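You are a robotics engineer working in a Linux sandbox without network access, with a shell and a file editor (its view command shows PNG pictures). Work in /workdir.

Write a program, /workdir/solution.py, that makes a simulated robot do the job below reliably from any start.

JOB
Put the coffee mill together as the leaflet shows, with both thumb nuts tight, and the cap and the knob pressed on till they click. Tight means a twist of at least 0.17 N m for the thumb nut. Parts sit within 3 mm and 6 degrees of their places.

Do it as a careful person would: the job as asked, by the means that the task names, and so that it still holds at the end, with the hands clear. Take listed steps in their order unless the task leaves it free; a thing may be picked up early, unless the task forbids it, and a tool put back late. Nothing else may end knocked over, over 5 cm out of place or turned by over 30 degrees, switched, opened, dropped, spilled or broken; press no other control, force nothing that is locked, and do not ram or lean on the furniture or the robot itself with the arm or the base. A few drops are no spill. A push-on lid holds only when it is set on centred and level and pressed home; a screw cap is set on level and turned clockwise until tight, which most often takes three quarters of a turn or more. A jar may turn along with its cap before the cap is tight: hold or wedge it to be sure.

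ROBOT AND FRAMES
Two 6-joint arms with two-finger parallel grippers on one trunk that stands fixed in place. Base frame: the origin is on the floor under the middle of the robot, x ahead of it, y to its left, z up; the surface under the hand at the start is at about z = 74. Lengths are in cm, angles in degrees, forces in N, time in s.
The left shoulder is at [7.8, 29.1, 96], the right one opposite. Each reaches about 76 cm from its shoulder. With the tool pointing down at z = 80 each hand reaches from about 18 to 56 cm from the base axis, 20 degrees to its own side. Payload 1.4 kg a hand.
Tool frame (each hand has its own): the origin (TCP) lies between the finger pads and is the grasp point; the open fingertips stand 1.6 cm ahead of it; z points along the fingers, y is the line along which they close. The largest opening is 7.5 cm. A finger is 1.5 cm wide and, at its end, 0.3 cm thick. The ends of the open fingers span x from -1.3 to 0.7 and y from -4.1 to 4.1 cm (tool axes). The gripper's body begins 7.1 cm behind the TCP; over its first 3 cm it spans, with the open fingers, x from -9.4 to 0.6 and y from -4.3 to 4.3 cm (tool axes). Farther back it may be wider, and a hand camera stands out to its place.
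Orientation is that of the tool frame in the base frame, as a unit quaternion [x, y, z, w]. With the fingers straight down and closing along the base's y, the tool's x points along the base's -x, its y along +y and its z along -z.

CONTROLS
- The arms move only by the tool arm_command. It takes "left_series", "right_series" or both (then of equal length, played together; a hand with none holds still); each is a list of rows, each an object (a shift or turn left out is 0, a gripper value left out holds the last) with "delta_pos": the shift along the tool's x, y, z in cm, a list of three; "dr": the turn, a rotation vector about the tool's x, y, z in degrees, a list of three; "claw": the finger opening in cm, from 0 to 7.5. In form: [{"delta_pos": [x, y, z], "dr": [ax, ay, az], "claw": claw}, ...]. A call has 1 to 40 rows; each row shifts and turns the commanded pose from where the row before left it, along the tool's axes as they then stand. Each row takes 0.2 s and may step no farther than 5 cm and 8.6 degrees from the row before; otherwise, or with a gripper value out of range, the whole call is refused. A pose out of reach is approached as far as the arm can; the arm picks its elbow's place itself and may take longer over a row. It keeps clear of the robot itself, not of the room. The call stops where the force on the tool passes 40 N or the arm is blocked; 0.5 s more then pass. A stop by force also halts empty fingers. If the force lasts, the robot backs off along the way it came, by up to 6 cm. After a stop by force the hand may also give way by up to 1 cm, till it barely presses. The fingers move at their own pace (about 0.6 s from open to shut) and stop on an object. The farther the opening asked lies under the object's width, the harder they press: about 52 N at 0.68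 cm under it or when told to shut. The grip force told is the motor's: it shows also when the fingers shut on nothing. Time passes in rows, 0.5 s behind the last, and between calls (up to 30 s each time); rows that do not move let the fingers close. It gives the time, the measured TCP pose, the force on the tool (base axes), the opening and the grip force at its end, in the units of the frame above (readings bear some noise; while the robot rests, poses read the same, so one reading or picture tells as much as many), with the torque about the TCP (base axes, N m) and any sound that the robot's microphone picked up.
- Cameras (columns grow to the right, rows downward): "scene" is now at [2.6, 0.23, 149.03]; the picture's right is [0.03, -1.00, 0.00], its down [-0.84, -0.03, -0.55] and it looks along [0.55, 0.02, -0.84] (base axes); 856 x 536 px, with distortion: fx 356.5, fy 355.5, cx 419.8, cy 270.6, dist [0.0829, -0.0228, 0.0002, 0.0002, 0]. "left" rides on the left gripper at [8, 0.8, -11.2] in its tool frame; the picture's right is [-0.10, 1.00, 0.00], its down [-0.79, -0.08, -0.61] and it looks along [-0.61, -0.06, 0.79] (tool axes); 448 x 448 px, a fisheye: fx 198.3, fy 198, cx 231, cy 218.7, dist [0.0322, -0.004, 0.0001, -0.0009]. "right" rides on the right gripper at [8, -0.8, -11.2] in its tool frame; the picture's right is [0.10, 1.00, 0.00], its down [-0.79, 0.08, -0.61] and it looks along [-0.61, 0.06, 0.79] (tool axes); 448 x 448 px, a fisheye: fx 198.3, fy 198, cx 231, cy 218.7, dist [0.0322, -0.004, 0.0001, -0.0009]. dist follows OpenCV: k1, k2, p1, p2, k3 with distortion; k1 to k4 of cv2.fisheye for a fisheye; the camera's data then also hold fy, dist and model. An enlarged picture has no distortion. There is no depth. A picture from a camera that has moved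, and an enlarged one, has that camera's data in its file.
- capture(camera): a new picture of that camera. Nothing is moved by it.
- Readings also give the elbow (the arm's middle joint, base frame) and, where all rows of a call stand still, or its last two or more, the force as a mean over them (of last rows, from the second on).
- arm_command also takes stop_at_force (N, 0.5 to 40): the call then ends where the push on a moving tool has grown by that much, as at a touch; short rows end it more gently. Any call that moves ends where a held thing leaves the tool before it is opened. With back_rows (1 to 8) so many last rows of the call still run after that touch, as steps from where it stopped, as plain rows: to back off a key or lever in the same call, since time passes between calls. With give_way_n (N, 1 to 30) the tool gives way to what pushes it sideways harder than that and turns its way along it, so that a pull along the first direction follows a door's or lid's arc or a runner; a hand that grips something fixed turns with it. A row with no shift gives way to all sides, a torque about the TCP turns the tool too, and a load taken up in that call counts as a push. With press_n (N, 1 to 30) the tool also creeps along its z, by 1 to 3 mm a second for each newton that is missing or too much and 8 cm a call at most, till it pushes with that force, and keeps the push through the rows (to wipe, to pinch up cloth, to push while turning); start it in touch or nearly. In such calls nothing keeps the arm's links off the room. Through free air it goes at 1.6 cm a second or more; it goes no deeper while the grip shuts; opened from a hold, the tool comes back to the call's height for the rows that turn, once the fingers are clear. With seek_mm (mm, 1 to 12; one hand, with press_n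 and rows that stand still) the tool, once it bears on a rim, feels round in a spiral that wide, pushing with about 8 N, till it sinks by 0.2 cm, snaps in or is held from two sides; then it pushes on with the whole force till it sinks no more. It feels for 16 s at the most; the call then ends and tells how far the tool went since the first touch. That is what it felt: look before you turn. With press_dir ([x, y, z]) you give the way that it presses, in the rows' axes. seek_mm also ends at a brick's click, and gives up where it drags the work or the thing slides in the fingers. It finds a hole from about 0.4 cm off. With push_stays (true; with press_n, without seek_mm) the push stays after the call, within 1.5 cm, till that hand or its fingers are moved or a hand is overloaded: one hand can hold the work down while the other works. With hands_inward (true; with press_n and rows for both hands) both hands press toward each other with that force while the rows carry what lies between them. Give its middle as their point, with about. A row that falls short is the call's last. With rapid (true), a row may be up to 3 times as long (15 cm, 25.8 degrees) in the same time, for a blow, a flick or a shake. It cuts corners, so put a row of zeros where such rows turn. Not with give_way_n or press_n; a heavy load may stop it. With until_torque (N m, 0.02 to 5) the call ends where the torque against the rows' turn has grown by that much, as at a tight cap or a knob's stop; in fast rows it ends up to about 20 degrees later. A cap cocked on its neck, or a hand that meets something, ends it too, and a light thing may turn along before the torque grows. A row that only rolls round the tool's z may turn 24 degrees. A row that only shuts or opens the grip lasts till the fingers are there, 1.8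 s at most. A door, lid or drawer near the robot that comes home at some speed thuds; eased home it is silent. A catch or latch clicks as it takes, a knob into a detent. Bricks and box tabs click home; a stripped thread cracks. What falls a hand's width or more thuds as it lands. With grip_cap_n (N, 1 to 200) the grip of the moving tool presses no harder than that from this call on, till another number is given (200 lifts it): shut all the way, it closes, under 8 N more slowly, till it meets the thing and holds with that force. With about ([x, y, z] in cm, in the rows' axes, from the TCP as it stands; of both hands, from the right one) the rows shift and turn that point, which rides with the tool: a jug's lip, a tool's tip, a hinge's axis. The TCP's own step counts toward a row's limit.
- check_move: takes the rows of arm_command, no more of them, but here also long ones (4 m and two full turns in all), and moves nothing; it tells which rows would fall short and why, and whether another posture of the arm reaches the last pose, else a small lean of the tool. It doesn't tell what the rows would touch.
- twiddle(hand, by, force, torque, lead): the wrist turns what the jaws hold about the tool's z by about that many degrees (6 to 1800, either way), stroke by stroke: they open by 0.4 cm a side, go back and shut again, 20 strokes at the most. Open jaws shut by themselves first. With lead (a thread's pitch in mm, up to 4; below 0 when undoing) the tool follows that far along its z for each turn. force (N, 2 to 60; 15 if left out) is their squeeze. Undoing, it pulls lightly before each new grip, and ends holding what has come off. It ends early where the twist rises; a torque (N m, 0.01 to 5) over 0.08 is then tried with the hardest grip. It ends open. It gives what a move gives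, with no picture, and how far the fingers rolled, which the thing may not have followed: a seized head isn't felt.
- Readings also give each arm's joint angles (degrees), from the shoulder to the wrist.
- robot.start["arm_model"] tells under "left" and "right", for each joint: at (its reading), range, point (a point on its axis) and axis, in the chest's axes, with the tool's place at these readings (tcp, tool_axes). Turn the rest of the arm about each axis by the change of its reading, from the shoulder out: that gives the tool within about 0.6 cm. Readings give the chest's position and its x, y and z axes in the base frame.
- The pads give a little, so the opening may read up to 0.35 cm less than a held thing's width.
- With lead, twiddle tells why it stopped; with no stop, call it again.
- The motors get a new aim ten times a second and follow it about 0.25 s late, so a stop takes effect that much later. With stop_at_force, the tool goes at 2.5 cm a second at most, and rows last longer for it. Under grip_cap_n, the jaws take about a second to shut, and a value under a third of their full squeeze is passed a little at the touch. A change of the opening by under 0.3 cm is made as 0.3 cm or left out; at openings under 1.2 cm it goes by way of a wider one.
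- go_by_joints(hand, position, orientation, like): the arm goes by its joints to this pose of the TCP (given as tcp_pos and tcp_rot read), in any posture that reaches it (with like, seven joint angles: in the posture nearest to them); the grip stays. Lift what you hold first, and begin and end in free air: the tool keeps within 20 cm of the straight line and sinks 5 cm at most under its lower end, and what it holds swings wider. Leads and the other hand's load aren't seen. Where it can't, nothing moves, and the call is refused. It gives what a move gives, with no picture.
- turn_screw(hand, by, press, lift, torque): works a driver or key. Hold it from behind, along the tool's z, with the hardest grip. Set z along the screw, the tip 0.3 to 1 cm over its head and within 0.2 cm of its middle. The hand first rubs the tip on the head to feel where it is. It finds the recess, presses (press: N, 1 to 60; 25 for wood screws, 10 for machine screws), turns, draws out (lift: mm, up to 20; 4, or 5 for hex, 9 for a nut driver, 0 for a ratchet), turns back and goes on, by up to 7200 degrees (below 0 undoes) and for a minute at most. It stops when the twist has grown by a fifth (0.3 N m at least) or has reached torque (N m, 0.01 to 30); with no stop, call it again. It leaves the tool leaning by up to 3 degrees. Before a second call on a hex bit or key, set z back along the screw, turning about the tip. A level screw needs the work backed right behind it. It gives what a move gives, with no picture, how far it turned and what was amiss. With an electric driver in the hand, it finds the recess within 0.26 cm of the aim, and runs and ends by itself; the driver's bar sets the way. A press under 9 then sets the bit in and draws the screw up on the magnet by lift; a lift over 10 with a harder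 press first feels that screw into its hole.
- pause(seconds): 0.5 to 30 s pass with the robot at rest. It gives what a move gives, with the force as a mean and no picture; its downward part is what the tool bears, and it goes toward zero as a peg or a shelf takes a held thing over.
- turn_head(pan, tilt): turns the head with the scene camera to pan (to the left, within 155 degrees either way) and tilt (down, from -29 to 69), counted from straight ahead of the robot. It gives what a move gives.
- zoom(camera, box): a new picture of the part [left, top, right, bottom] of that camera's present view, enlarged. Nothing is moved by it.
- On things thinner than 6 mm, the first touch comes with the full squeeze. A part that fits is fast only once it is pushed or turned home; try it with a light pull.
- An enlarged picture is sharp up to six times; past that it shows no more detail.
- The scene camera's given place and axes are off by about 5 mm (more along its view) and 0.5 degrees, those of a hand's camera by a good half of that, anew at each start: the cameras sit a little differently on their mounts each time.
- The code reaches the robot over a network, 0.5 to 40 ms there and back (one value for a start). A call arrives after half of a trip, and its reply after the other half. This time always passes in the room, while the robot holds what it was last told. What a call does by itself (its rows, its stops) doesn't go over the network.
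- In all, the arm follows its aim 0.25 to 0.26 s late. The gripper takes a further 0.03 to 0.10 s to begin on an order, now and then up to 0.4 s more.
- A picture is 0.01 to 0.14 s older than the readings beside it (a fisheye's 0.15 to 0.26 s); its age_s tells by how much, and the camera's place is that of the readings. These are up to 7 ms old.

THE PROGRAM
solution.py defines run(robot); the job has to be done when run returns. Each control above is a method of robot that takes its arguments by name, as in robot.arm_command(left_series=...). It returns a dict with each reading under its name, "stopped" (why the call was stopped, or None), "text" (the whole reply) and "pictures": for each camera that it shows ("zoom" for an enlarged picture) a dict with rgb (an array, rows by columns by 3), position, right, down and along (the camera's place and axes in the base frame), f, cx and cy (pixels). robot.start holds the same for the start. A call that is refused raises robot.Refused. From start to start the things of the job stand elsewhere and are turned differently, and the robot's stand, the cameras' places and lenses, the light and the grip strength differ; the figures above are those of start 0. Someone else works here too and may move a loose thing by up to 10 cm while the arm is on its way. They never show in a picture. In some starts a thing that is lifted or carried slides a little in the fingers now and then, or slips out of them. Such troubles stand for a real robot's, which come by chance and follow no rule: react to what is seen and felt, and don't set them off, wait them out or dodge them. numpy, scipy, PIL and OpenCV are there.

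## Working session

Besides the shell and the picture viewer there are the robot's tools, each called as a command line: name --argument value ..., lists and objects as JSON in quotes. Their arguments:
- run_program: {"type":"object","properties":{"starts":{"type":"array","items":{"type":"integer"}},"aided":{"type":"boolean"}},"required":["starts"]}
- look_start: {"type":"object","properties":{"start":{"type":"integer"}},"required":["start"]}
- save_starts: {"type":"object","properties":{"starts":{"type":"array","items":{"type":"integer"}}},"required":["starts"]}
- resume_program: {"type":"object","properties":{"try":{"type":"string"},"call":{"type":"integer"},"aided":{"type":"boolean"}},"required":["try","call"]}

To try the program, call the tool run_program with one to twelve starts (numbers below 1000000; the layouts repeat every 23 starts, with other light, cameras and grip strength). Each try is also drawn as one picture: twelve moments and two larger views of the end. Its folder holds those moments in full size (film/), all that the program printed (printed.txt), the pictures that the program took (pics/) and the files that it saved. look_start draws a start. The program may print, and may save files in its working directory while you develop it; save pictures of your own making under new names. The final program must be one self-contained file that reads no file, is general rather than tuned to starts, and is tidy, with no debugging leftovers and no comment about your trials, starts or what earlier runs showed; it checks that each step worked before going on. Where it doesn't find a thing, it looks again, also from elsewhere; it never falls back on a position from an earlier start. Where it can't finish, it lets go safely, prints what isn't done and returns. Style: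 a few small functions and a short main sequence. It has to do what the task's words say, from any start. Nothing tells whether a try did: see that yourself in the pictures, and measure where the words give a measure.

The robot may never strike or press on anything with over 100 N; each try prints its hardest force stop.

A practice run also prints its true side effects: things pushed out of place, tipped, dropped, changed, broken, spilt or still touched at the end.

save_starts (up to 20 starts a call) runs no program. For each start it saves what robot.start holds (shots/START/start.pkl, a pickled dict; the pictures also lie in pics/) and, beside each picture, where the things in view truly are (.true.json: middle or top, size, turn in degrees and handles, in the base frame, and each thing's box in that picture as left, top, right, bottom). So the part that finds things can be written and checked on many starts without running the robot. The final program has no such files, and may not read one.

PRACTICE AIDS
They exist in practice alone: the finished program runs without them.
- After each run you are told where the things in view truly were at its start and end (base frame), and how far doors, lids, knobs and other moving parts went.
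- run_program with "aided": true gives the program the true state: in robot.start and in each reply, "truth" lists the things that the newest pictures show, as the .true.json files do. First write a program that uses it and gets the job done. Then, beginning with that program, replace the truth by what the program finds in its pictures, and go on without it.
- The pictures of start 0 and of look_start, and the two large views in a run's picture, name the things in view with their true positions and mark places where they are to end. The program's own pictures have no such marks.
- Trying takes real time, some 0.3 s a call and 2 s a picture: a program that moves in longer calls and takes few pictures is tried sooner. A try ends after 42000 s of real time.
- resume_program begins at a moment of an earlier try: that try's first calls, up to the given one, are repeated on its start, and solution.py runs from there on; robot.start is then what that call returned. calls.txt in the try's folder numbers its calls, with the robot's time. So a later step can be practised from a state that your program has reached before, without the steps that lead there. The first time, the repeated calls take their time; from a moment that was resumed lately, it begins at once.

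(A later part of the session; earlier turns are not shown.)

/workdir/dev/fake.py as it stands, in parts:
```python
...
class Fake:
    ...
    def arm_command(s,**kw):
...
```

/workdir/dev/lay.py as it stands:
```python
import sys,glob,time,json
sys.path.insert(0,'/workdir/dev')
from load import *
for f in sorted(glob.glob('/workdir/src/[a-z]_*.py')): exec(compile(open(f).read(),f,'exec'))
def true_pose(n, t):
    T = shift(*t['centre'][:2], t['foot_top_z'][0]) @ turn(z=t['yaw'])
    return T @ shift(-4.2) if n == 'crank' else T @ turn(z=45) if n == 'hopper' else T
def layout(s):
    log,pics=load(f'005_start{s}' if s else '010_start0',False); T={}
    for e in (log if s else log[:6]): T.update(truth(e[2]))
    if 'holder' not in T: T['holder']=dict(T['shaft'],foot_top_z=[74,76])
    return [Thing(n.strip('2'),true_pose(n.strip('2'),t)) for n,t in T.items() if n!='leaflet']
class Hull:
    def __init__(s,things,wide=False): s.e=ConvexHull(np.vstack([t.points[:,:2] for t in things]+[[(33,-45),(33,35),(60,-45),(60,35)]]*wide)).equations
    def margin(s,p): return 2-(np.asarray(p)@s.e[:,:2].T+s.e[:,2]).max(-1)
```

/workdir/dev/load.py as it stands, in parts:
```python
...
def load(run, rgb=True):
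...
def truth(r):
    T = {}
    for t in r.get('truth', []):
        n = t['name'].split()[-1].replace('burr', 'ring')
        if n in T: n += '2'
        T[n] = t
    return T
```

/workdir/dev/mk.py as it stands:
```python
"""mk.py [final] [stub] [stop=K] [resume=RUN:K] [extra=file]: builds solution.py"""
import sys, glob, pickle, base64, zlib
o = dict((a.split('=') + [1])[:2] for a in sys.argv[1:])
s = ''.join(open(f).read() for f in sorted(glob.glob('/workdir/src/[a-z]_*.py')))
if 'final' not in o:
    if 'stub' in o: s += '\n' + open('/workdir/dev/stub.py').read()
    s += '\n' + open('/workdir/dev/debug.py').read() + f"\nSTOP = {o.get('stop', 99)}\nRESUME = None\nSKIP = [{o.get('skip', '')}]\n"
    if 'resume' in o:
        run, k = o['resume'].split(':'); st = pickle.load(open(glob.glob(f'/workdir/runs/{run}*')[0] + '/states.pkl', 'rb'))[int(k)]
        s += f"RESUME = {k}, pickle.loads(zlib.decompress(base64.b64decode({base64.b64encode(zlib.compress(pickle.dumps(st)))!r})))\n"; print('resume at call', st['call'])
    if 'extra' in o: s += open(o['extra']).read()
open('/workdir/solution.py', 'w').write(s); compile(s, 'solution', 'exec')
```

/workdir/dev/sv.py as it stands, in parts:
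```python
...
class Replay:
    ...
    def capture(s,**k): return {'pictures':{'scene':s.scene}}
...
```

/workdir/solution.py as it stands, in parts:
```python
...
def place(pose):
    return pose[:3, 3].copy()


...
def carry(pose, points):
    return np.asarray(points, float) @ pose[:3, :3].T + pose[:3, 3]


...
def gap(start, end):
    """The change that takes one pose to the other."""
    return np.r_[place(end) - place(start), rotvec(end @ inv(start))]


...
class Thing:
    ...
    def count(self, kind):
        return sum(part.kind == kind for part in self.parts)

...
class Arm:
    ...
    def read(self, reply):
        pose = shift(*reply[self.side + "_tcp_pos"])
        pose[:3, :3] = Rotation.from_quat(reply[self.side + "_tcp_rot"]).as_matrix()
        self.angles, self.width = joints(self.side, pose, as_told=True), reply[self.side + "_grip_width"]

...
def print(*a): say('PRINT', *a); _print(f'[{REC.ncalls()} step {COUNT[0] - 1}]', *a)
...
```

View /workdir/tmp/a.jpg

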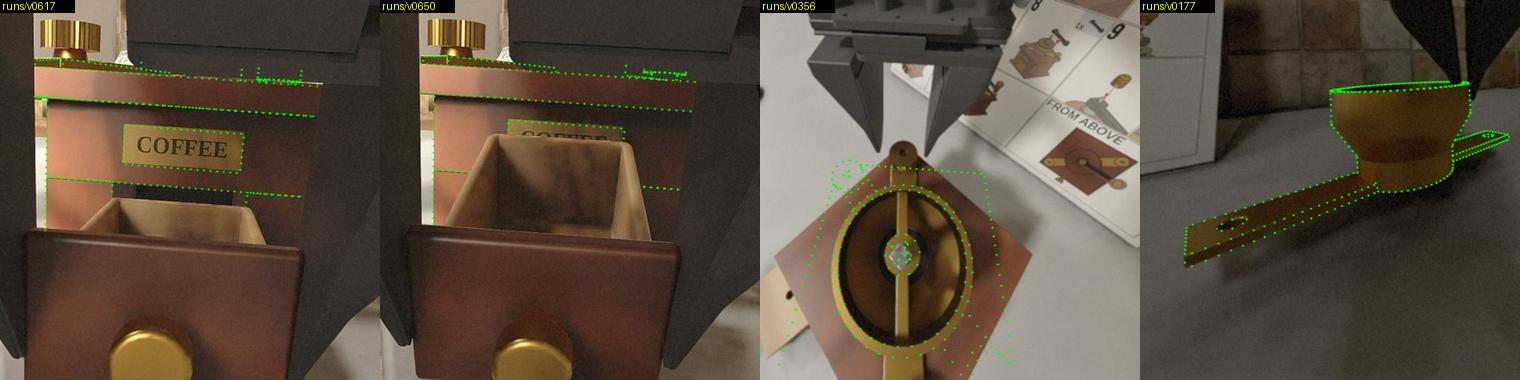

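```bash
cd /workdir && cat dev/calls.py | head -20; python dev/calls.py 043_start101 333 353 | cut -c1-200
```

```text
"""calls.py run a b [names]: readings by call from log.pkl"""
import sys; sys.path.insert(0,'/workdir/dev')
from lay import *
run,a,b=sys.argv[1],int(sys.argv[2]),int(sys.argv[3]); names=sys.argv[4:]
n=0
for name,kw,r in pickle.load(open(f'/workdir/runs/{run}/log.pkl','rb')):
    if name not in('note','start'): n+=1
    if name=='zoom': last=truth(r)
    if not a<=n<=b: continue
    if name=='arm_command':
        s='left' if 'left_series' in kw else 'right'
        extra=[l[:110] for l in r['text'].split('\n') if any(k in l for k in('heard','left the tool','out of reach'))]
        print(n,s[0],len(kw[s+'_series']),np.round(r[s+'_tcp_pos'],1).tolist(),np.round(r[s+'_contact_force']).astype(int).tolist(),r[s+'_grip_width'],r['stopped'] or '',*extra)
    if name=='note' and kw['what']=='see':
        print(n,kw['who'],kw['thing'][0],round(kw['share'],2),place(kw['fit']).round(1).tolist(),round(yaw(kw['fit'])),gap(kw['thing'][1],kw['fit']).round(1).tolist(),*[(k,last[k]['centre'],last[k]['yaw'],last[k]['tilt']) for k in names if k in last])
    if name=='note' and kw['what']=='overview': print(n,'SURVEY',*[(t[0],place(t[1]).round(1).tolist(),round(yaw(t[1]) if tilt(t[1])<45 else bearing(t[1][:,2])),round(tilt(t[1]))) for t in kw['things'] if t[0] in names])
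333 r 2 [48.0, -25.0, 85.8] [-4, -1, 0] 2.13 
334 r 17 [48.4, -25.2, 85.6] [3, 0, 0] 3.36 
335 r 2 [48.4, -25.2, 85.6] [2, 0, 1] 2.24 
336 r 14 [48.2, -25.1, 85.7] [-3, -1, 2] 2.13 
337 r 2 [48.2, -25.0, 85.8] [2, -1, 0] 2.13 
338 r 17 [48.3, -25.2, 85.7] [2, 0, 0] 3.36 
339 r 2 [48.4, -25.2, 85.6] [0, 0, 0] 2.24 
340 r 14 [48.2, -25.1, 85.7] [-2, -1, 3] 2.13 
341 r 2 [48.2, -25.0, 85.8] [2, 0, 0] 2.13 
342 r 17 [48.0, -25.2, 85.7] [1, 1, 0] 3.18 
343 r 2 [47.8, -25.2, 85.8] [1, 0, 1] 2.17 
344 r 14 [47.4, -25.0, 85.8] [1, 0, 4] 2.13 
345 r 2 [47.4, -25.0, 85.8] [-6, 0, -1] 2.13 
346 r 17 [48.2, -25.2, 85.6] [1, 1, 0] 3.33 
347 r 2 [47.9, -25.2, 85.7] [1, 0, 1] 2.13 
348 r 14 [47.4, -25.0, 85.8] [0, 0, 3] 2.13 
349 r 2 [47.4, -24.9, 85.8] [-6, -1, 0] 2.13 
350 r 17 [47.6, -25.2, 85.5] [1, 1, 0] 3.46 
351 r 2 [46.8, -25.3, 85.5] [1, 1, 0] 2.55 
352 r 14 [47.1, -25.4, 85.5] [-3, -2, 2] 2.31 
353 r 2 [47.0, -25.4, 85.6] [2, 0, 2] 2.27 
```

```bash
cd /workdir
cat > tmp/t25.py <<'E'
import sys; sys.path.insert(0,'/workdir/dev')
from resee import *
np.set_printoptions(suppress=True,precision=2,linewidth=200)
for d in sorted(glob.glob('/workdir/runs/0[34]*/log.pkl')):
    log=pickle.load(open(d,'rb')); prev=None
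    for i,(name,kw,r) in enumerate(log):
        if name=='zoom' and 'truth' in r: last=truth(r)
        if name=='note' and kw['what']=='see':
            if kw['who']=='watch' and prev and prev['who']=='see_load' and kw['load'] and kw['load'][0]=='drawer' and norm(gap(prev['tool'],kw['tool']))<.3 and 'drawer' in last and 'case' in last:
                D=kw['tool']@kw['load'][1]; t=last['drawer']; C=true_pose('case',last['case']); TD=true_pose('drawer',t)
                txt=open(d[:-3]+'txt').read().split('STEP 16')[1]
                print(d.split('/')[-2],kw['side'][0],kw['q'].round()[3:],'w',kw['width'],'seen mid/nose',*carry(inv(kw['fit'])@D,[(0,0,0),(0,6.06,0)])[:,::2],'prior',carry(inv(kw['thing'][1])@D,(0,6.06,0))[::2],'true x',round(place(inv(C)@TD)[0],2),'foot',round(t['foot_top_z'][0]-74,2),'mid',round(t['centre'][2]-76.15,2),'dy',round(place(inv(C)@TD)[1]-place(inv(kw['fit'])@D)[1],2),'feels',txt.count('FEEL'))
            prev=kw
E
python tmp/t25.py; python - <<'E'
import pickle
log=[e for e in pickle.load(open('/workdir/runs/043_start101/log.pkl','rb')) if e[0]!='note']
cmds=[(c,log[c][1]) for c in range(334,354)]
open('/workdir/solution.py','w').write(f'''CMDS={cmds!r}
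def run(robot):
    def tell(c,r):
        T=robot.capture(camera='scene')['truth']
        print(c,[round(x,1) for x in r['right_tcp_pos']],r['right_grip_width'],[(t['name'][-4:],t['centre'],t['yaw']) for t in T if 'case' in t['name'] or 'nut' in t['name'] and t['centre'][0]>44])
    tell(0,robot.start)
    for c,kw in CMDS:
        r=robot.arm_command(**kw)
        if c%2==0 or c>349: tell(c,r)
''')
E
```

```text
030_start1 l [-6. 16. 27.] w 6.33 seen mid/nose [-0.05  1.5 ] [-0.12  1.46] prior [-0.08  1.4 ] true x -0.05 foot 1.3 mid 1.35 dy 0.3 feels 0
031_start3 l [-8. 16. 26.] w 6.33 seen mid/nose [-0.09  1.35] [-0.05  1.43] prior [-0.04  1.42] true x -0.15 foot 1.3 mid 1.45 dy 0.05 feels 0
036_start25 l [-3. 15. 31.] w 6.32 seen mid/nose [0.02 1.54] [0.01 1.47] prior [-0.03  1.41] true x 0.11 foot 1.3 mid 1.45 dy 0.22 feels 0
036_start27 l [-4.  4.  5.] w 6.32 seen mid/nose [-0.12  1.46] [-0.15  1.46] prior [0.01 1.41] true x -0.08 foot 1.3 mid 1.35 dy 0.21 feels 0
036_start28 r [  37.  -33. -103.] w 6.33 seen mid/nose [0.05 1.54] [-0.   1.5] prior [0.07 1.46] true x 0.09 foot 1.4 mid 1.55 dy 0.1 feels 0
036_start29 r [  48.  -32. -102.] w 6.32 seen mid/nose [-0.25  1.66] [-0.11  1.29] prior [-0.    1.32] true x -0.13 foot 1.1 mid 1.25 dy 0.24 feels 1
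036_start9 l [-12.  12.  18.] w 6.32 seen mid/nose [-0.26  1.56] [-0.3   1.44] prior [-0.11  1.42] true x -0.23 foot 1.3 mid 1.35 dy 0.04 feels 2
036_start9 l [-10.  13.  20.] w 6.32 seen mid/nose [-0.17  1.39] [-0.07  1.  ] prior [-0.06  1.  ] true x -0.08 foot 0.9 mid 1.25 dy 0.19 feels 2
036_start9 l [-12.  13.  18.] w 6.32 seen mid/nose [-0.21  1.7 ] [-0.2   1.55] prior [-0.11  1.53] true x -0.16 foot 1.4 mid 1.45 dy 0.08 feels 2Traceback (most recent call last):
  File "/workdir/tmp/t25.py", line 11, in <module>
    txt=open(d[:-3]+'txt').read().split('STEP 16')[1]
        ~~~~^^^^^^^^^^^^^^
FileNotFoundError: [Errno 2] No such file or directory: '/workdir/runs/037_start35/log.txt'
```

resume_program --try "043_start101" --call 333 --aided true

```text
start 101: the program ran to its end; ended at 862 s after 33 calls; force stops 0; side effects: mill hopper is still touched; mill nut0 is still touched; picture: runs/044_start101/film.png
truly, at the start (base frame, cm): coffee mill case middle [52.3, -21.1, 79.7], turned -135.0 degrees; burr shaft middle [35.4, -16.3, 81.7], turned -134.0 degrees; ring burr middle [44.6, -7.6, 75.4], turned 99.0 degrees; bean hopper middle [65.7, -3.7, 76.3], turned -41.0 degrees; hopper lid middle [57.8, 7.0, 74.8], turned 71.0 degrees; steel spacer middle [25.8, -31.5, 74.5], turned -127.0 degrees; mill crank middle [33.0, -4.0, 75.0], turned 137.0 degrees; grounds drawer middle [41.4, 4.3, 76.2], turned 164.0 degrees; thumb nut middle [66.0, 15.4, 74.7], turned -41.0 degrees; thumb nut middle [51.1, 18.2, 74.7], turned -106.0 degrees; shaft cap middle [20.1, -30.6, 74.9], turned 79.0 degrees; crank knob middle [23.4, -16.9, 75.7], turned 95.0 degrees; shaft holder middle [35.4, -16.3, 75.0], turned -134.0 degrees
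truly, at the end (base frame, cm): coffee mill case middle [43.4, -30.0, 79.7], turned -179.0 degrees; burr shaft middle [43.5, -30.0, 86.1], turned -176.0 degrees; ring burr middle [43.5, -30.0, 83.3], turned 82.0 degrees; bean hopper middle [43.5, -30.0, 86.0], turned 0.0 degrees; hopper lid middle [57.8, 7.0, 74.8], turned 71.0 degrees; steel spacer middle [25.8, -31.5, 74.5], turned -127.0 degrees; mill crank middle [33.0, -4.0, 75.0], turned 137.0 degrees; grounds drawer middle [41.4, 4.3, 76.2], turned 164.0 degrees; thumb nut middle [48.4, -25.0, 85.1], turned 70.0 degrees; thumb nut middle [38.5, -35.1, 84.8], turned 155.0 degrees; shaft cap middle [20.1, -30.6, 74.9], turned 79.0 degrees; crank knob middle [23.4, -16.9, 75.7], turned 95.0 degrees; shaft holder middle [35.1, -16.6, 75.0], turned -134.0 degrees; leaflet middle [65.6, -40.8, 87.3], turned -125.0 degrees
0 [48.0, -25.0, 85.8] 2.13 [('case', [43.4, -30.1, 79.7], -179.0), (' nut', [48.4, -25.0, 85.2], 158.0)]
334 [48.4, -25.4, 85.7] 3.36 [('case', [43.4, -30.1, 79.7], -179.0)]
336 [48.1, -25.1, 85.7] 2.13 [('case', [43.4, -30.0, 79.7], -179.0), (' nut', [48.4, -25.0, 85.2], 69.0)]
338 [48.5, -25.2, 85.7] 3.36 [('case', [43.4, -30.0, 79.7], -179.0)]
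340 [48.3, -25.1, 85.7] 2.13 [('case', [43.4, -30.0, 79.7], -179.0), (' nut', [48.4, -25.0, 85.2], -22.0)]
342 [48.4, -25.4, 85.7] 3.25 [('case', [43.4, -30.0, 79.7], -179.0)]
344 [48.1, -25.1, 85.7] 2.13 [('case', [43.4, -30.0, 79.7], -179.0), (' nut', [48.4, -25.0, 85.2], -110.0)]
346 [48.3, -25.4, 85.7] 3.33 [('case', [43.4, -30.0, 79.7], -179.0)]
348 [48.0, -25.1, 85.7] 2.13 [('case', [43.4, -30.0, 79.7], -179.0), (' nut', [48.4, -25.0, 85.1], 158.0)]
350 [48.4, -25.2, 85.7] 3.25 [('case', [43.4, -30.0, 79.7], -179.0)]
351 [48.4, -25.1, 85.7] 2.24 [('case', [43.4, -30.0, 79.7], -179.0)]
352 [48.2, -25.1, 85.7] 2.13 [('case', [43.4, -30.0, 79.7], -179.0), (' nut', [48.4, -25.0, 85.1], 69.0)]
353 [48.0, -25.1, 85.8] 2.13 [('case', [43.4, -30.0, 79.7], -179.0), (' nut', [48.4, -25.0, 85.1], 70.0)]
```

```bash
cd /workdir && sed -i "s/txt=open(d\[:-3\]+'txt').read().split('STEP 16')\[1\]/txt=open(d[:-3]+'txt').read().split('STEP 16')[1] if glob.glob(d[:-3]+'txt') else ''/; s/0\[34\]\*/0[34][0-37-9]*/" tmp/t25.py && python tmp/t25.py | tail -n +3 | sed 's/seen mid.nose//'; cat > tmp/t26.py <<'E'
import glob,re,numpy as np,sys
for f in sorted(glob.glob(f'/workdir/runs/{sys.argv[1]}/log.txt')):
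    t=open(f).read(); out=[]
    for k in (6,8):
        if f'STEP {k} ' not in t: continue
        s=t.split(f'STEP {k} ')[1].split('STEP')[0]
        z=[float(m.split()[2]) for m in re.findall(r'follow 1 \[([^\]]*)\]',s)]; w=[float(x) for x in re.findall(r'grip \(0,\) ([\d.]+)',s)]
        if z: out.append(f'n{len(z)} z {np.median(z):.2f} {min(z):.2f} w {max(w):.2f} '+' '.join(re.findall(r'screwed (.*)',s)))
    if out: print(f.split('/')[-2],' | '.join(out))
E
python tmp/t26.py '0[34]*'
```

```text
037_start35 r [ 16. -31. -55.] w 6.32  [0.09 1.65] [0.06 1.52] prior [-0.06  1.47] true x 0.0 foot 1.3 mid 1.35 dy 0.12 feels 0
037_start46 r [ 46. -36. -98.] w 6.33  [-0.11  1.53] [-0.01  1.44] prior [0.08 1.41] true x -0.06 foot 1.3 mid 1.35 dy 0.06 feels 0
037_start47 l [-1. 19. 32.] w 6.33  [-0.14  1.73] [-0.09  1.47] prior [-0.05  1.34] true x -0.18 foot 1.3 mid 1.35 dy 0.18 feels 0
037_start48 l [-8. 13. 27.] w 6.33  [0.19 1.23] [0.2  1.34] prior [0.19 1.33] true x 0.08 foot 1.2 mid 1.25 dy 0.12 feels 0
037_start49 l [-5. 19. 31.] w 6.33  [0.06 1.57] [0.1  1.36] prior [0.13 1.27] true x -0.0 foot 1.2 mid 1.35 dy 0.12 feels 0
037_start50 l [ 1. 15. 22.] w 6.32  [0.04 1.24] [0.03 1.33] prior [-0.01  1.32] true x -0.06 foot 1.3 mid 1.35 dy 0.17 feels 0
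037_start54 l [-12.   8.  13.] w 6.32  [-0.1   1.48] [-0.11  1.01] prior [-0.01  0.94] true x -0.07 foot 0.8 mid 1.15 dy 0.25 feels 0
037_start56 r [ 20. -33. -87.] w 6.32  [-0.15  1.55] [-0.14  1.35] prior [-0.06  1.28] true x -0.22 foot 1.2 mid 1.35 dy 0.13 feels 0
037_start57 r [ 19. -33. -77.] w 6.33  [-0.53  1.17] [-0.14  1.51] prior [0.02 1.59] true x -0.03 foot 1.4 mid 1.55 dy 0.65 feels 0
039_start208 l [-1. 18. 30.] w 6.32  [-0.27  1.82] [-0.14  1.56] prior [-0.06  1.47] true x -0.27 foot 1.4 mid 1.45 dy 0.13 feels 0
039_start210 r [  9. -33. -68.] w 6.31  [0.3  2.02] [0.27 2.45] prior [0.27 2.32] true x 0.16 foot 1.4 mid 1.95 dy 0.09 feels 12
039_start74 r [  38.  -32. -104.] w 6.33  [-0.31  1.78] [-0.18  1.38] prior [-0.08  1.21] true x -0.08 foot 1.2 mid 1.35 dy 0.41 feels 0
039_start76 r [ 42. -36. -94.] w 6.32  [-0.11  1.33] [-0.18  0.97] prior [-0.14  0.93] true x -0.11 foot 0.7 mid 1.15 dy 0.2 feels 1
039_start81 r [ 15. -30. -53.] w 6.32  [-0.3   2.02] [-0.13  1.17] prior [-0.02  0.92] true x -0.15 foot 0.8 mid 1.25 dy 0.68 feels 0
039_start98 r [  51.  -32. -106.] w 6.34  [-0.31  1.15] [-0.15  1.3 ] prior [-0.07  1.31] true x -0.03 foot 1.2 mid 1.25 dy -0.03 feels 2
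041_start78 l [ 8. 31. 35.] w 6.33  [0.01 1.42] [0.06 1.39] prior [-0.06  1.42] true x -0.04 foot 1.2 mid 1.35 dy 0.4 feels 2
041_start78 l [ 9. 31. 35.] w 6.33  [-0.05  1.69] [-0.02  1.91] prior [0.01 1.89] true x -0.04 foot 1.2 mid 1.65 dy 0.33 feels 2
043_start102 r [ 25. -33. -92.] w 6.31  [0.06 1.26] [0.17 1.36] prior [0.13 1.42] true x 0.19 foot 1.3 mid 1.35 dy -0.1 feels 9
043_start102 r [ 25. -33. -93.] w 6.31  [0.14 2.39] [-0.1   3.75] prior [-0.13  3.77] true x 0.1 foot 0.9 mid 2.25 dy -0.65 feels 9
043_start103 r [ 22. -33. -83.] w 6.32  [-0.05  1.53] [-0.03  1.44] prior [0.02 1.42] true x 0.1 foot 1.3 mid 1.45 dy 0.04 feels 0
043_start300 l [-4. 17. 27.] w 6.32  [0.22 1.63] [0.19 1.45] prior [0.   1.47] true x 0.3 foot 1.2 mid 1.35 dy 0.22 feels 0
043_start302 l [-4. 21. 35.] w 6.32  [-0.01  1.35] [0.03 1.29] prior [0.07 1.32] true x -0.02 foot 1.2 mid 1.25 dy 0.16 feels 0
043_start303 l [35. 34. 72.] w 6.31  [0.03 1.77] [0.06 1.46] prior [-0.02  1.36] true x -0.03 foot 1.2 mid 1.25 dy 0.18 feels 0
043_start305 r [  50.  -38. -105.] w 6.33  [0.29 1.55] [0.61 1.53] prior [0.56 1.62] true x 0.22 foot 1.4 mid 1.45 dy 0.04 feels 1
030_start1 n29 z -0.04 -0.20 w 2.28 100 10.056 | n20 z 0.11 -0.03 w 2.19 130 10.113
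031_start3 n26 z 0.08 -0.12 w 2.29 110 10.103 | n25 z 0.14 -0.13 w 2.22 130 10.102
031_start9 n29 z 0.13 -0.07 w 2.28 110 10.092 | n19 z 0.20 -0.07 w 2.28 130 10.109
036_start25 n33 z 0.15 -0.10 w 2.27 100 10.03 | n23 z 0.03 -0.23 w 2.27 120 10.087
036_start27 n25 z 0.21 -0.05 w 2.28 110 10.082 | n26 z 0.07 -0.06 w 2.27 120 10.088
036_start28 n24 z -0.06 -0.11 w 2.27 170 10.076 | n24 z -0.23 -0.26 w 2.31 100 10.081
036_start29 n17 z 0.06 -0.02 w 2.26 160 10.082 | n31 z -0.13 -0.27 w 2.15 90 10.09
036_start35 n15 z 0.18 -0.06 w 2.29 160 10.084
036_start9 n26 z 0.08 -0.10 w 2.28 120 10.087 | n30 z 0.14 0.02 w 2.28 110 10.084
039_start74 n16 z 0.01 -0.07 w 2.28 170 10.091 | n29 z -0.25 -0.35 w 2.30 100 10.071
039_start76 n29 z 0.03 -0.07 w 2.29 110 10.097 | n20 z 0.06 -0.14 w 2.28 170 10.115
039_start81 n28 z -0.20 -0.31 w 2.24 100 10.024 | n21 z 0.26 0.08 w 2.26 160 10.067
039_start98 n19 z 0.04 -0.06 w 2.27 160 10.067 | n32 z -0.14 -0.38 w 2.20 90 10.093
041_start101 n23 z 0.07 -0.02 w 2.27 130 10.098
041_start78 n21 z 0.07 -0.07 w 2.26 130 10.106 | n31 z -0.25 -0.34 w 2.30 100 10.034
043_start101 n20 z 0.05 -0.07 w 2.27 130 10.108 | n30 z -0.23 -0.33 w 2.55 100 10.394 100 9.709
043_start102 n29 z -0.23 -0.30 w 2.22 100 10.027 | n19 z -0.02 -0.12 w 2.27 170 10.116
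043_start103 n18 z 0.01 -0.11 w 2.16 180 10.088 | n29 z -0.30 -0.39 w 2.27 100 10.039
```

```bash
cd /workdir && python dev/mk.py final && wc -l solution.py && cat src/i_steps.py
```

```text
2017 solution.py
# ---------------------------------------------------------------- looking things over

LARGE = ["drawer", "hopper", "lid"]
SMALL = ["shaft", "crank", "ring", "knob", "nut", "nut", "cap", "spacer"]
TOPS = {"case": (4.3, DECK), "holder": (1.7, 2), "lid": (2.1, 0.706)}  # how far out and how high a part may rest on them


def find_mill(bench, view):
    found = find(view, ["case"], known=[bench.mill] * bool(bench.mill))
    if not found:
        raise Trouble("the case is not in sight")
    case, period = found[0], 90
    if not bench.mill or not bench.mill.parts:
        case, period = Thing("case", case.pose), 180
        face_case(case, [view.enlarge(around(corners(case.shapes), 1.5))])
    if bench.mill:
        bench.mill.pose = case.pose @ turn(z=period * round((yaw(bench.mill.pose) - yaw(case.pose)) / period))
    else:
        bench.mill, bench.table = case, view.table
    view.hide(bench.mill.shapes)


def survey(bench):
    """Finds the things on the table with the head's camera."""
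    bench.park()
    view, again = overview(bench.robot, bench.skew, bench.table), bool(bench.mill)
    find_mill(bench, view)
    known = [thing for thing in bench.things if not any(alike(thing, other) for other in bench.doubted)]
    bench.loose = []
    bench.fixed = find(view, ["leaflet"], known=known) + find(view, ["holder"], known=known)
    for holder in bench.fixed:
        shaft = Thing("shaft", shift(z=1) @ holder.pose)
        if holder.kind == "holder" and bench.missing(["shaft"]):
            if locate(shaft.model, shaft.pose, view.picture, [0.1, 0.1, 0.1, 1.5, 1.5, 2], view.hidden).share > LEAST_SHARE:
                bench.loose.append(shaft)
                view.hide(shaft.shapes)
    for kinds in LARGE, SMALL:
        bench.loose += find(view, bench.missing(kinds), again, known, bench.doubted)


def look_around(bench, kinds):
    """Searches for missing parts with the hands' cameras, first where the head cannot see."""
    behind = place(bench.mill.pose)[:2] * (1 + 14 / norm(place(bench.mill.pose)[:2]))
    spots = [(x, y) for x in (22, 38, 54) for y in (-13, 13, -38, 38) if bench.table.margin([x, y]) > -8]
    for side, spot in [*((side, behind) for side in SHOULDER), *((nearer(spot), spot) for spot in spots)]:
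        if not bench.missing(kinds):
            return
        arm = bench.use(side)
        bench.travel(arm, viewpoint(side, np.r_[spot, TABLE + 12], 0, 20, 50), claw=7.5)
        view = View(arm.picture(carry(standing(*spot), [(15, 0, 0), (0, 15, 0), (-12, 0, 0), (0, -15, 0)])), arm.picture, bench.table)
        view.hide(arm.hand() + [shape for thing in bench.things for shape in thing.shapes])
        found = find(view, bench.missing(LARGE + SMALL), True, doubted=bench.doubted)
        bench.loose += [thing for thing in found if not any(overlap(thing, other) for other in bench.loose)]
    if bench.missing(kinds):
        raise Trouble(f"the {bench.missing(kinds)[0]} is nowhere to be seen")


def look_on_top(bench, kind):
    """Searches for a part that has dropped onto another thing."""
    bench.park()
    view = overview(bench.robot, bench.skew, bench.table)
    view.hide([shape for thing in bench.things for shape in thing.shapes])
    for thing in [thing for thing in bench.things if thing.kind in TOPS]:
        out, height = TOPS[thing.kind]
        spots = carry(thing.pose, [(x, y, height) for x, y in itertools.product((-out, 0, out), repeat=2) if x or y])
        part = view.look_closer(kind, spots, out / 3.5, bench.doubted, thing.points[thing.points[:, 2] > spots[0, 2] + 0.4])
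        if part:
            return bench.loose.append(part)
    raise Trouble(f"the {kind} is nowhere to be seen")


def learn_arms(bench):
    """Learns the errors of the arms and the head, and where the case has its opening, from three looks with each hand."""
    case, first, pictures = bench.mill, bench.mill.pose, []
    for side in SHOULDER:
        arm = bench.use(side)
        bench.travel(arm, viewpoint(side, top_of(case), 0, 10, 30), claw=7.5)
        arm.find_fingers()
        arm.expect(ON_TABLE)
        for view in (0, 10, 30), (-30, 20, 55), (30, 30, 55):
            bench.view_mill(arm, *view)
            pictures.append(arm.picture(around(corners(case.shapes), 1)))
    face_case(case, pictures)
    skew = shift(*gap(first, case.pose)[:2])
    bench.skew = skew @ bench.skew
    for thing in bench.loose + bench.fixed:
        thing.pose = skew @ thing.pose


# ---------------------------------------------------------------- setting the case where the arms can work on it


def clear_site(bench, site):
    """Takes away the parts that the case would push along, or that the mill would put out of reach."""
    case, moves = bench.mill, not at_site(bench.mill, site)
    track = [Thing("case", pose) for pose in slide_way(case.pose, site)[::4]]
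    for thing in [thing for thing in bench.loose if thing.kind != "shaft"]:
        in_way = moves and swept(case, place(site)[:2], thing) < 1.5
        if in_way or not pickable(thing, [mill_before(thing.kind, site)]):
            if thing in bench.loose and pickable(thing, bench.things):
                stop_over(bench, thing, site, track)


def at_site(case, site, within=1.2):
    return norm(gap(case.pose, site) * [1, 1, 0, 0, 0, 0.3]) < within


def slide_case(bench, arm, grip, way):
    """Pinches the deck between its bore and its edge, takes most of the case's weight and slides it along the way."""
    case, goal = bench.mill, way[-1] @ grip.pose
    lift = (0, 0, 5.5), place(inv(grip.pose))
    reach_for(bench, arm, case, grip, opening(grip), 2.5)
    with arm.leaving(np.array([0, 0, 2])):
        reach_down(arm, case, grip)
        arm.grip(0)
        arm.follow([arm.pose, *way @ grip.pose], *lift)
        aim = goal
        for _ in range(3):
            if abs(arm.width - grip.width) > 0.8:
                raise Trouble("the fingers lost the case")
            arm.play(shaken([arm.posture(aim, *lift)] * 6, 1.2, 0))
            aim = nudged(aim, gap(arm.pose, goal).clip(-2, 2) * [0.8, 0.8, 0, 0, 0, 0.8])
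        slid = arm.pose @ inv(grip.pose)
        case.pose = standing(*place(slid @ shift(z=DECK))[:2], yaw(slid))
        arm.follow([case.pose @ grip.pose])
    arm.expect(ON_TABLE)
    bench.watch_mill(arm)


def set_case(bench):
    """Brings the case to a site where the arms can do every step."""
    put_back(bench)
    look_around(bench, LARGE + SMALL)
    case, site = bench.mill, choose_site(bench.mill, bench.loose, bench.fixed, bench.table)
    clear_site(bench, site)
    for within in np.linspace(1.2, 2.4, 7):
        if at_site(case, site, within):
            return
        side, grip, way = plan_slide(case, site, bench.points(case))
        slide_case(bench, bench.use(side), grip, way)
    raise Trouble("the case does not follow the hand")


# ---------------------------------------------------------------- fitting the parts

SPOTS = np.mgrid[-0.45:0.46:0.03, -0.45:0.46:0.03].reshape(2, -1).T


def feel_for_hole(arm, tool, where, push, seat):
    """Pecks at the likeliest spots, one after the other and with more and more twist, till the load sinks in."""
    level, odds, spot = where()[2], np.exp(-0.5 * (norm(SPOTS, axis=1) / 0.13)**2), np.zeros(2)
    for k in range(16):
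        for tried in spot, where()[:2]:
            odds *= 1 - 0.5 * np.exp(-0.5 * (norm(SPOTS - tried / seat.play, axis=1) / 0.08)**2)
        spot, twist = SPOTS[odds.argmax()] * seat.play, seat.twist * np.clip(k - 1, 0, 6) / 6
        sweep = [tool(*spot, level, angle * (-1)**k) for angle in np.linspace(0, twist, 3 + int(twist / 4))]
        sweep = [arm.posture(pose, push) for pose in itertools.takewhile(lambda pose: comfort(arm.side, pose) > -2, sweep)]
        up = arm.posture(tool(*where()[:2], level + 0.5))
        down = [arm.posture(tool(*spot, level + height)) for height in np.linspace(0.35, 0, 8)]
        pressed = [arm.posture(tool(*spot, level), push * share) for share in (0.3, 0.6)]
        arm.play([up, up] + shaken(down, 0.9, 0.5) + shaken(pressed + sweep + sweep[::-1], 0.7, 0))
        if where()[2] < level - 0.25:
            return
    raise Trouble(f"the {arm.load.kind} does not go on")


def slide_home(arm, home, axes, seat):
    """Slides the load down the z of the axes to its home in short steps; where it is held up, it feels for the hole."""
    def tool(x, y, z, twist=0):
        return shift(*axes @ [x, y, z]) @ home @ turn(z=twist) @ inv(arm.load.pose)

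    def where():
        return gap(home, arm.pose @ arm.load.pose)[:3] @ axes

    aside = np.zeros(2)
    for _ in range(15):
        aim = max(where()[2] - min(0.55 + seat.way / 4, 2), -0.15)
        arm.ease(tool(*aside, aim))
        if where()[2] > aim + 0.55 * seat.play:
            feel_for_hole(arm, tool, where, -2 * axes[:, 2], seat)
            aside = where()[:2]
        elif aim < 0:
            return
    raise Trouble(f"the {arm.load.kind} does not go home")


def check_seated(bench, arm, part, tilting=0.5):
    """Looks whether a part sits on the mill where it should, and gives its pose there."""
    for _ in range(3):
        rest = Thing("case", bench.mill.pose, [other for other in bench.mill.parts if other is not part])
        thing = Thing(part.kind, rest.pose @ part.pose)
        seen = arm.see(thing, [0.1, 0.1, 0.1, tilting, tilting, 2], rest.shapes + arm.hand(), corners(thing.shapes)).pose
        sight = place(seen) - place(arm.pose @ arm.mount)
        aside = norm(np.cross(gap(thing.pose, seen)[:3], sight / norm(sight)))
        if aside < (0.55 if part.kind == "drawer" else 0.35) and tilt(inv(thing.pose) @ seen) < 15:
            return inv(rest.pose) @ seen
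        bench.watch_mill(arm)
    raise Trouble(f"the {part.kind} does not sit right")


def look_for(bench, part):
    """Searches for a part that the head does not see: on its seat, all over the table, and on the other things."""
    for side in SHOULDER:
        with contextlib.suppress(Trouble):
            arm = bench.use(side)
            arm.expect(ON_TABLE)
            bench.view_mill(arm)
            check_seated(bench, arm, part)
            return bench.mill.parts.append(part)
    try:
        look_around(bench, [part.kind] * (bench.mill.count(part.kind) + 1))
    except Trouble:
        look_on_top(bench, part.kind)


def see_crank(bench, arm, crank):
    """Looks where the crank's pin is, and turns and tilts the crank on the shaft to suit."""
    pin, hub = carry(check_seated(bench, arm, crank, 2), (PIN, 0, 1.08)), seated("crank").pose
    crank.pose = hub @ turn(z=bearing(pin)) @ turn(y=np.degrees((hub[2, 3] + 1.08 - pin[2]) / PIN))
    return pin


def put_on(bench, arm):
    """Fits the load to the mill."""
    mill, part, seat = bench.mill, Thing(arm.load.kind, arm.errand), SEATS[arm.load.kind]

    def tool(distance):
        return seat.before(distance) @ part.pose @ inv(arm.load.pose)

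    bench.approach(arm, tool(seat.way + 2.5))
    arm.settle(mill.pose @ tool(seat.way + 1), 0.2)
    arm.see_load(mill.shapes)
    bench.watch_mill(arm)
    if part.kind == "knob":
        part.pose = shift(*see_crank(bench, arm, mill.part("crank")) - place(part.pose)) @ part.pose
    arm.settle(mill.pose @ tool(seat.way + 0.3))
    axes = (mill.pose @ seat.axes)[:3, :3]
    with arm.leaving(1.5 * axes[:, 2]):
        slide_home(arm, mill.pose @ part.pose, axes, seat)
        if part.kind == "hopper":  # its play on the studs is taken up so that the shaft leans away from the crank
            arm.ease(mill.pose @ shift(-0.3) @ tool(0))
        arm.let_go()
    part.pose = shift(z=-seat.drop) @ part.pose
    (see_crank if part.kind == "crank" else check_seated)(bench, arm, part)
    mill.parts.append(part)


def fit(bench, kind):
    """Brings a loose part to its seat, by a stop on the table if one arm cannot do that in one grip."""
    mill, count = bench.mill, bench.mill.count(kind) + 1
    for arm in bench.arms.values():
        if arm.load and arm.errand is not None:
            return put_on(bench, arm)
    put_back(bench)
    base = mill.part("crank") if kind == "knob" else seated(SEATS[kind].base)
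    ways = ways_in(kind, base.pose, open_places(mill, kind))
    for least in ENOUGH, 2, 2, 2:
        if bench.missing([kind] * count):
            look_for(bench, Thing(kind, shift(z=-SEATS[kind].drop) @ ways[0, 0]))
        if mill.count(kind) == count:
            return
        things = [thing for thing in bench.loose if thing.kind == kind]
        for thing in things:
            plan = plan_carry(thing, mill.pose @ ways, bench.points(thing), least)
            if plan:
                side, grip, k = plan
                pick_up(bench, bench.use(side), thing, grip, ways[k, 0])
                return put_on(bench, bench.arms[side])
        if kind == "shaft" and not lying(things[0]):
            set_case(bench)
        else:
            stop_over(bench, things[0], mill.pose)
    raise Trouble(f"no arm can bring the {kind} to its place")


# ---------------------------------------------------------------- making the parts fast

TIGHT = 0.4  # N m as read, with the wrist's friction in it
WIND_UP = 0.025  # N m for each degree that the hand turns on at a tight nut
NUT_HOME, PITCH = 10.06, 0.1
CLICKS = {"snap", "click"}


def screw_down(arm, nut, stroke, length):
    """Whole strokes while the nut is still high on its stud; then short turns, with a reading of the twist after each."""
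    angle, twists = 0, [0]
    arm.grip(0)
    while twists[-1] < TIGHT and sum(twist > 0.68 * TIGHT for twist in twists[-12:]) < 6:
        if angle >= length:
            arm.follow([stroke(angle)])
            arm.follow([stroke(max(back, 0)) for back in np.arange(angle, -16, -8)], claw=3.3)
            arm.grip(0)
            angle = 0
        to_go = (nut.pose[2, 3] - NUT_HOME) / PITCH * 360
        if not 1.9 < arm.width < 2.6 or to_go < -2500:
            raise Trouble("the nut does not follow the fingers")
        step = min(length - angle, max(to_go - 450, (TIGHT - max(*twists[-2:], 0.08)) / WIND_UP, 3))
        reply = arm.follow([stroke(on) for on in np.linspace(angle, angle + step, int(step / 8) + 2)[1:]], force=(0, 0, -4))
        twists.append(reply[arm.side + "_wrist_torque"][2])
        angle, nut.pose = angle + step, shift(z=-PITCH * step / 360) @ nut.pose
    arm.follow([arm.pose])


def tighten(bench):
    """Screws the last nut down."""
    def stroke(angle):
        return mill.pose @ stud @ turn(z=-angle) @ STROKES[lean, first]

    mill, nut = bench.mill, bench.mill.part("nut")
    stud = turn(z=bearing(place(nut.pose)) - 45) @ shift(5, 5, NUT_HOME + 0.05)
    lengths = np.array([stroke_lengths(side, mill.pose @ stud) for side in SHOULDER])
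    (side, lean, first), length = np.unravel_index(lengths.argmax(), lengths.shape), lengths.max()
    if length < 20:
        raise Trouble("no arm gets at the nut")
    arm, up = bench.use(list(SHOULDER)[side]), shift(z=2.2)
    bench.approach(arm, inv(mill.pose) @ up @ stroke(length / 2), claw=3.3)
    for angles in np.arange(length / 2, length, 8), np.arange(length, 0, -8):
        arm.follow([up @ stroke(angle) for angle in angles])
        bench.watch_mill(arm)
    arm.settle(up @ stroke(0), 0.15)
    with arm.leaving(np.array([0, 0, 1])):
        arm.ease(stroke(0))
        screw_down(arm, nut, stroke, length)
    nut.pose = shift(*place(nut.pose)[:2], NUT_HOME)
    arm.expect(ON_TABLE)
    bench.watch_mill(arm)
    check_seated(bench, arm, nut)


def choose_way(bench, ways, width):
    """The arm for, and the best of, some ways that are given in the mill's frame."""
    choice = best_way(bench.mill.pose @ ways, width, bench.points(bench.mill), 1)
    if not choice:
        raise Trouble("no arm gets at the mill")
    return bench.use(choice[0]), ways[choice[1]]


def press_cap(bench):
    """Presses on top of the cap with the shut fingers as upright as can be, harder and harder till it clicks."""
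    mill, presses = bench.mill, seated("cap").pose @ PRESSES
    ways = next((ways for ways in presses if best_way(mill.pose @ ways, 0.3, bench.points(mill))), np.vstack(presses))
    arm, (touch, close, above) = choose_way(bench, ways, 0.3)
    bench.approach(arm, above, claw=0.25)
    arm.settle(mill.pose @ above, 0.2)
    bench.watch_mill(arm)
    arm.settle(mill.pose @ close)
    bench.heard.clear()
    with arm.leaving(np.array([0, 0, 2.5])):
        arm.ease(mill.pose @ touch)
        start = arm.pose
        for force in range(3, 37, 3):
            arm.follow([start] * 2, force=(0, 0, -force))
            if bench.heard & CLICKS:
                return
    raise Trouble("the cap did not click")


def pinch_knob(bench):
    """Pinches the knob onto the crank, as a push from above would lever the cap off, and turns the crank straight."""
    mill, off = bench.mill, yaw(bench.mill.part("crank").pose)
    arm, (pinch, before) = choose_way(bench, seated("crank").pose @ turn(z=off) @ PINCHES, 7)
    bench.approach(arm, before, claw=7.2)
    arm.settle(mill.pose @ before, 0.15)
    bench.heard -= CLICKS
    with arm.leaving(-arm.pose[:3, 2]):
        arm.ease(mill.pose @ pinch)
        for force in 6, 12, 18, 25, 35, 50:
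            arm.grip(0, force)
            if bench.heard & CLICKS:
                break
        if abs(arm.width - 4.25) > 0.3:
            raise Trouble("the knob did not go home")
        if abs(off) > 1.2:
            arm.move(mill.pose @ turn(z=-off - 0.7 * np.sign(off)) @ pinch, 0.2)
        arm.grip(7.2)
    return arm


def press_knob(bench):
    """Presses the knob on, and looks whether it and the cap sit and the crank points as in the leaflet."""
    crank, cap, knob = map(bench.mill.part, ("crank", "cap", "knob"))
    for within in 1.8, 2.5, 4:
        arm = pinch_knob(bench)
        bench.view_mill(arm)
        knob.pose = shift(*see_crank(bench, arm, crank) - [0, 0, 0.2])
        check_seated(bench, arm, knob)
        check_seated(bench, arm, cap)
        if "pop" in bench.heard:
            press_cap(bench)
        elif abs(yaw(crank.pose)) < within:
            return
    raise Trouble("the crank does not point as in the leaflet")


def shut_drawer(bench):
    """Pushes the drawer home by its knob."""
    mill, drawer = bench.mill, bench.mill.part("drawer")
    arm, (shut, before) = choose_way(bench, PUSHES, 0.4)
    bench.approach(arm, before, claw=0.4)
    arm.settle(mill.pose @ before, 0.15)
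    with arm.leaving(carry(turn(z=yaw(mill.pose)), (0, -0.5, 0.3))):
        arm.ease(mill.pose @ shift(y=0.5) @ shut)
        arm.play(shaken([arm.posture(arm.pose, 4 * mill.pose[:3, 1])] * 8, 0.8, 0))
        drawer.pose = shift(0, SHUT, drawer.pose[2, 3])
    bench.approach(arm, shift(z=9) @ before, claw=6)
    check_seated(bench, arm, drawer)
```

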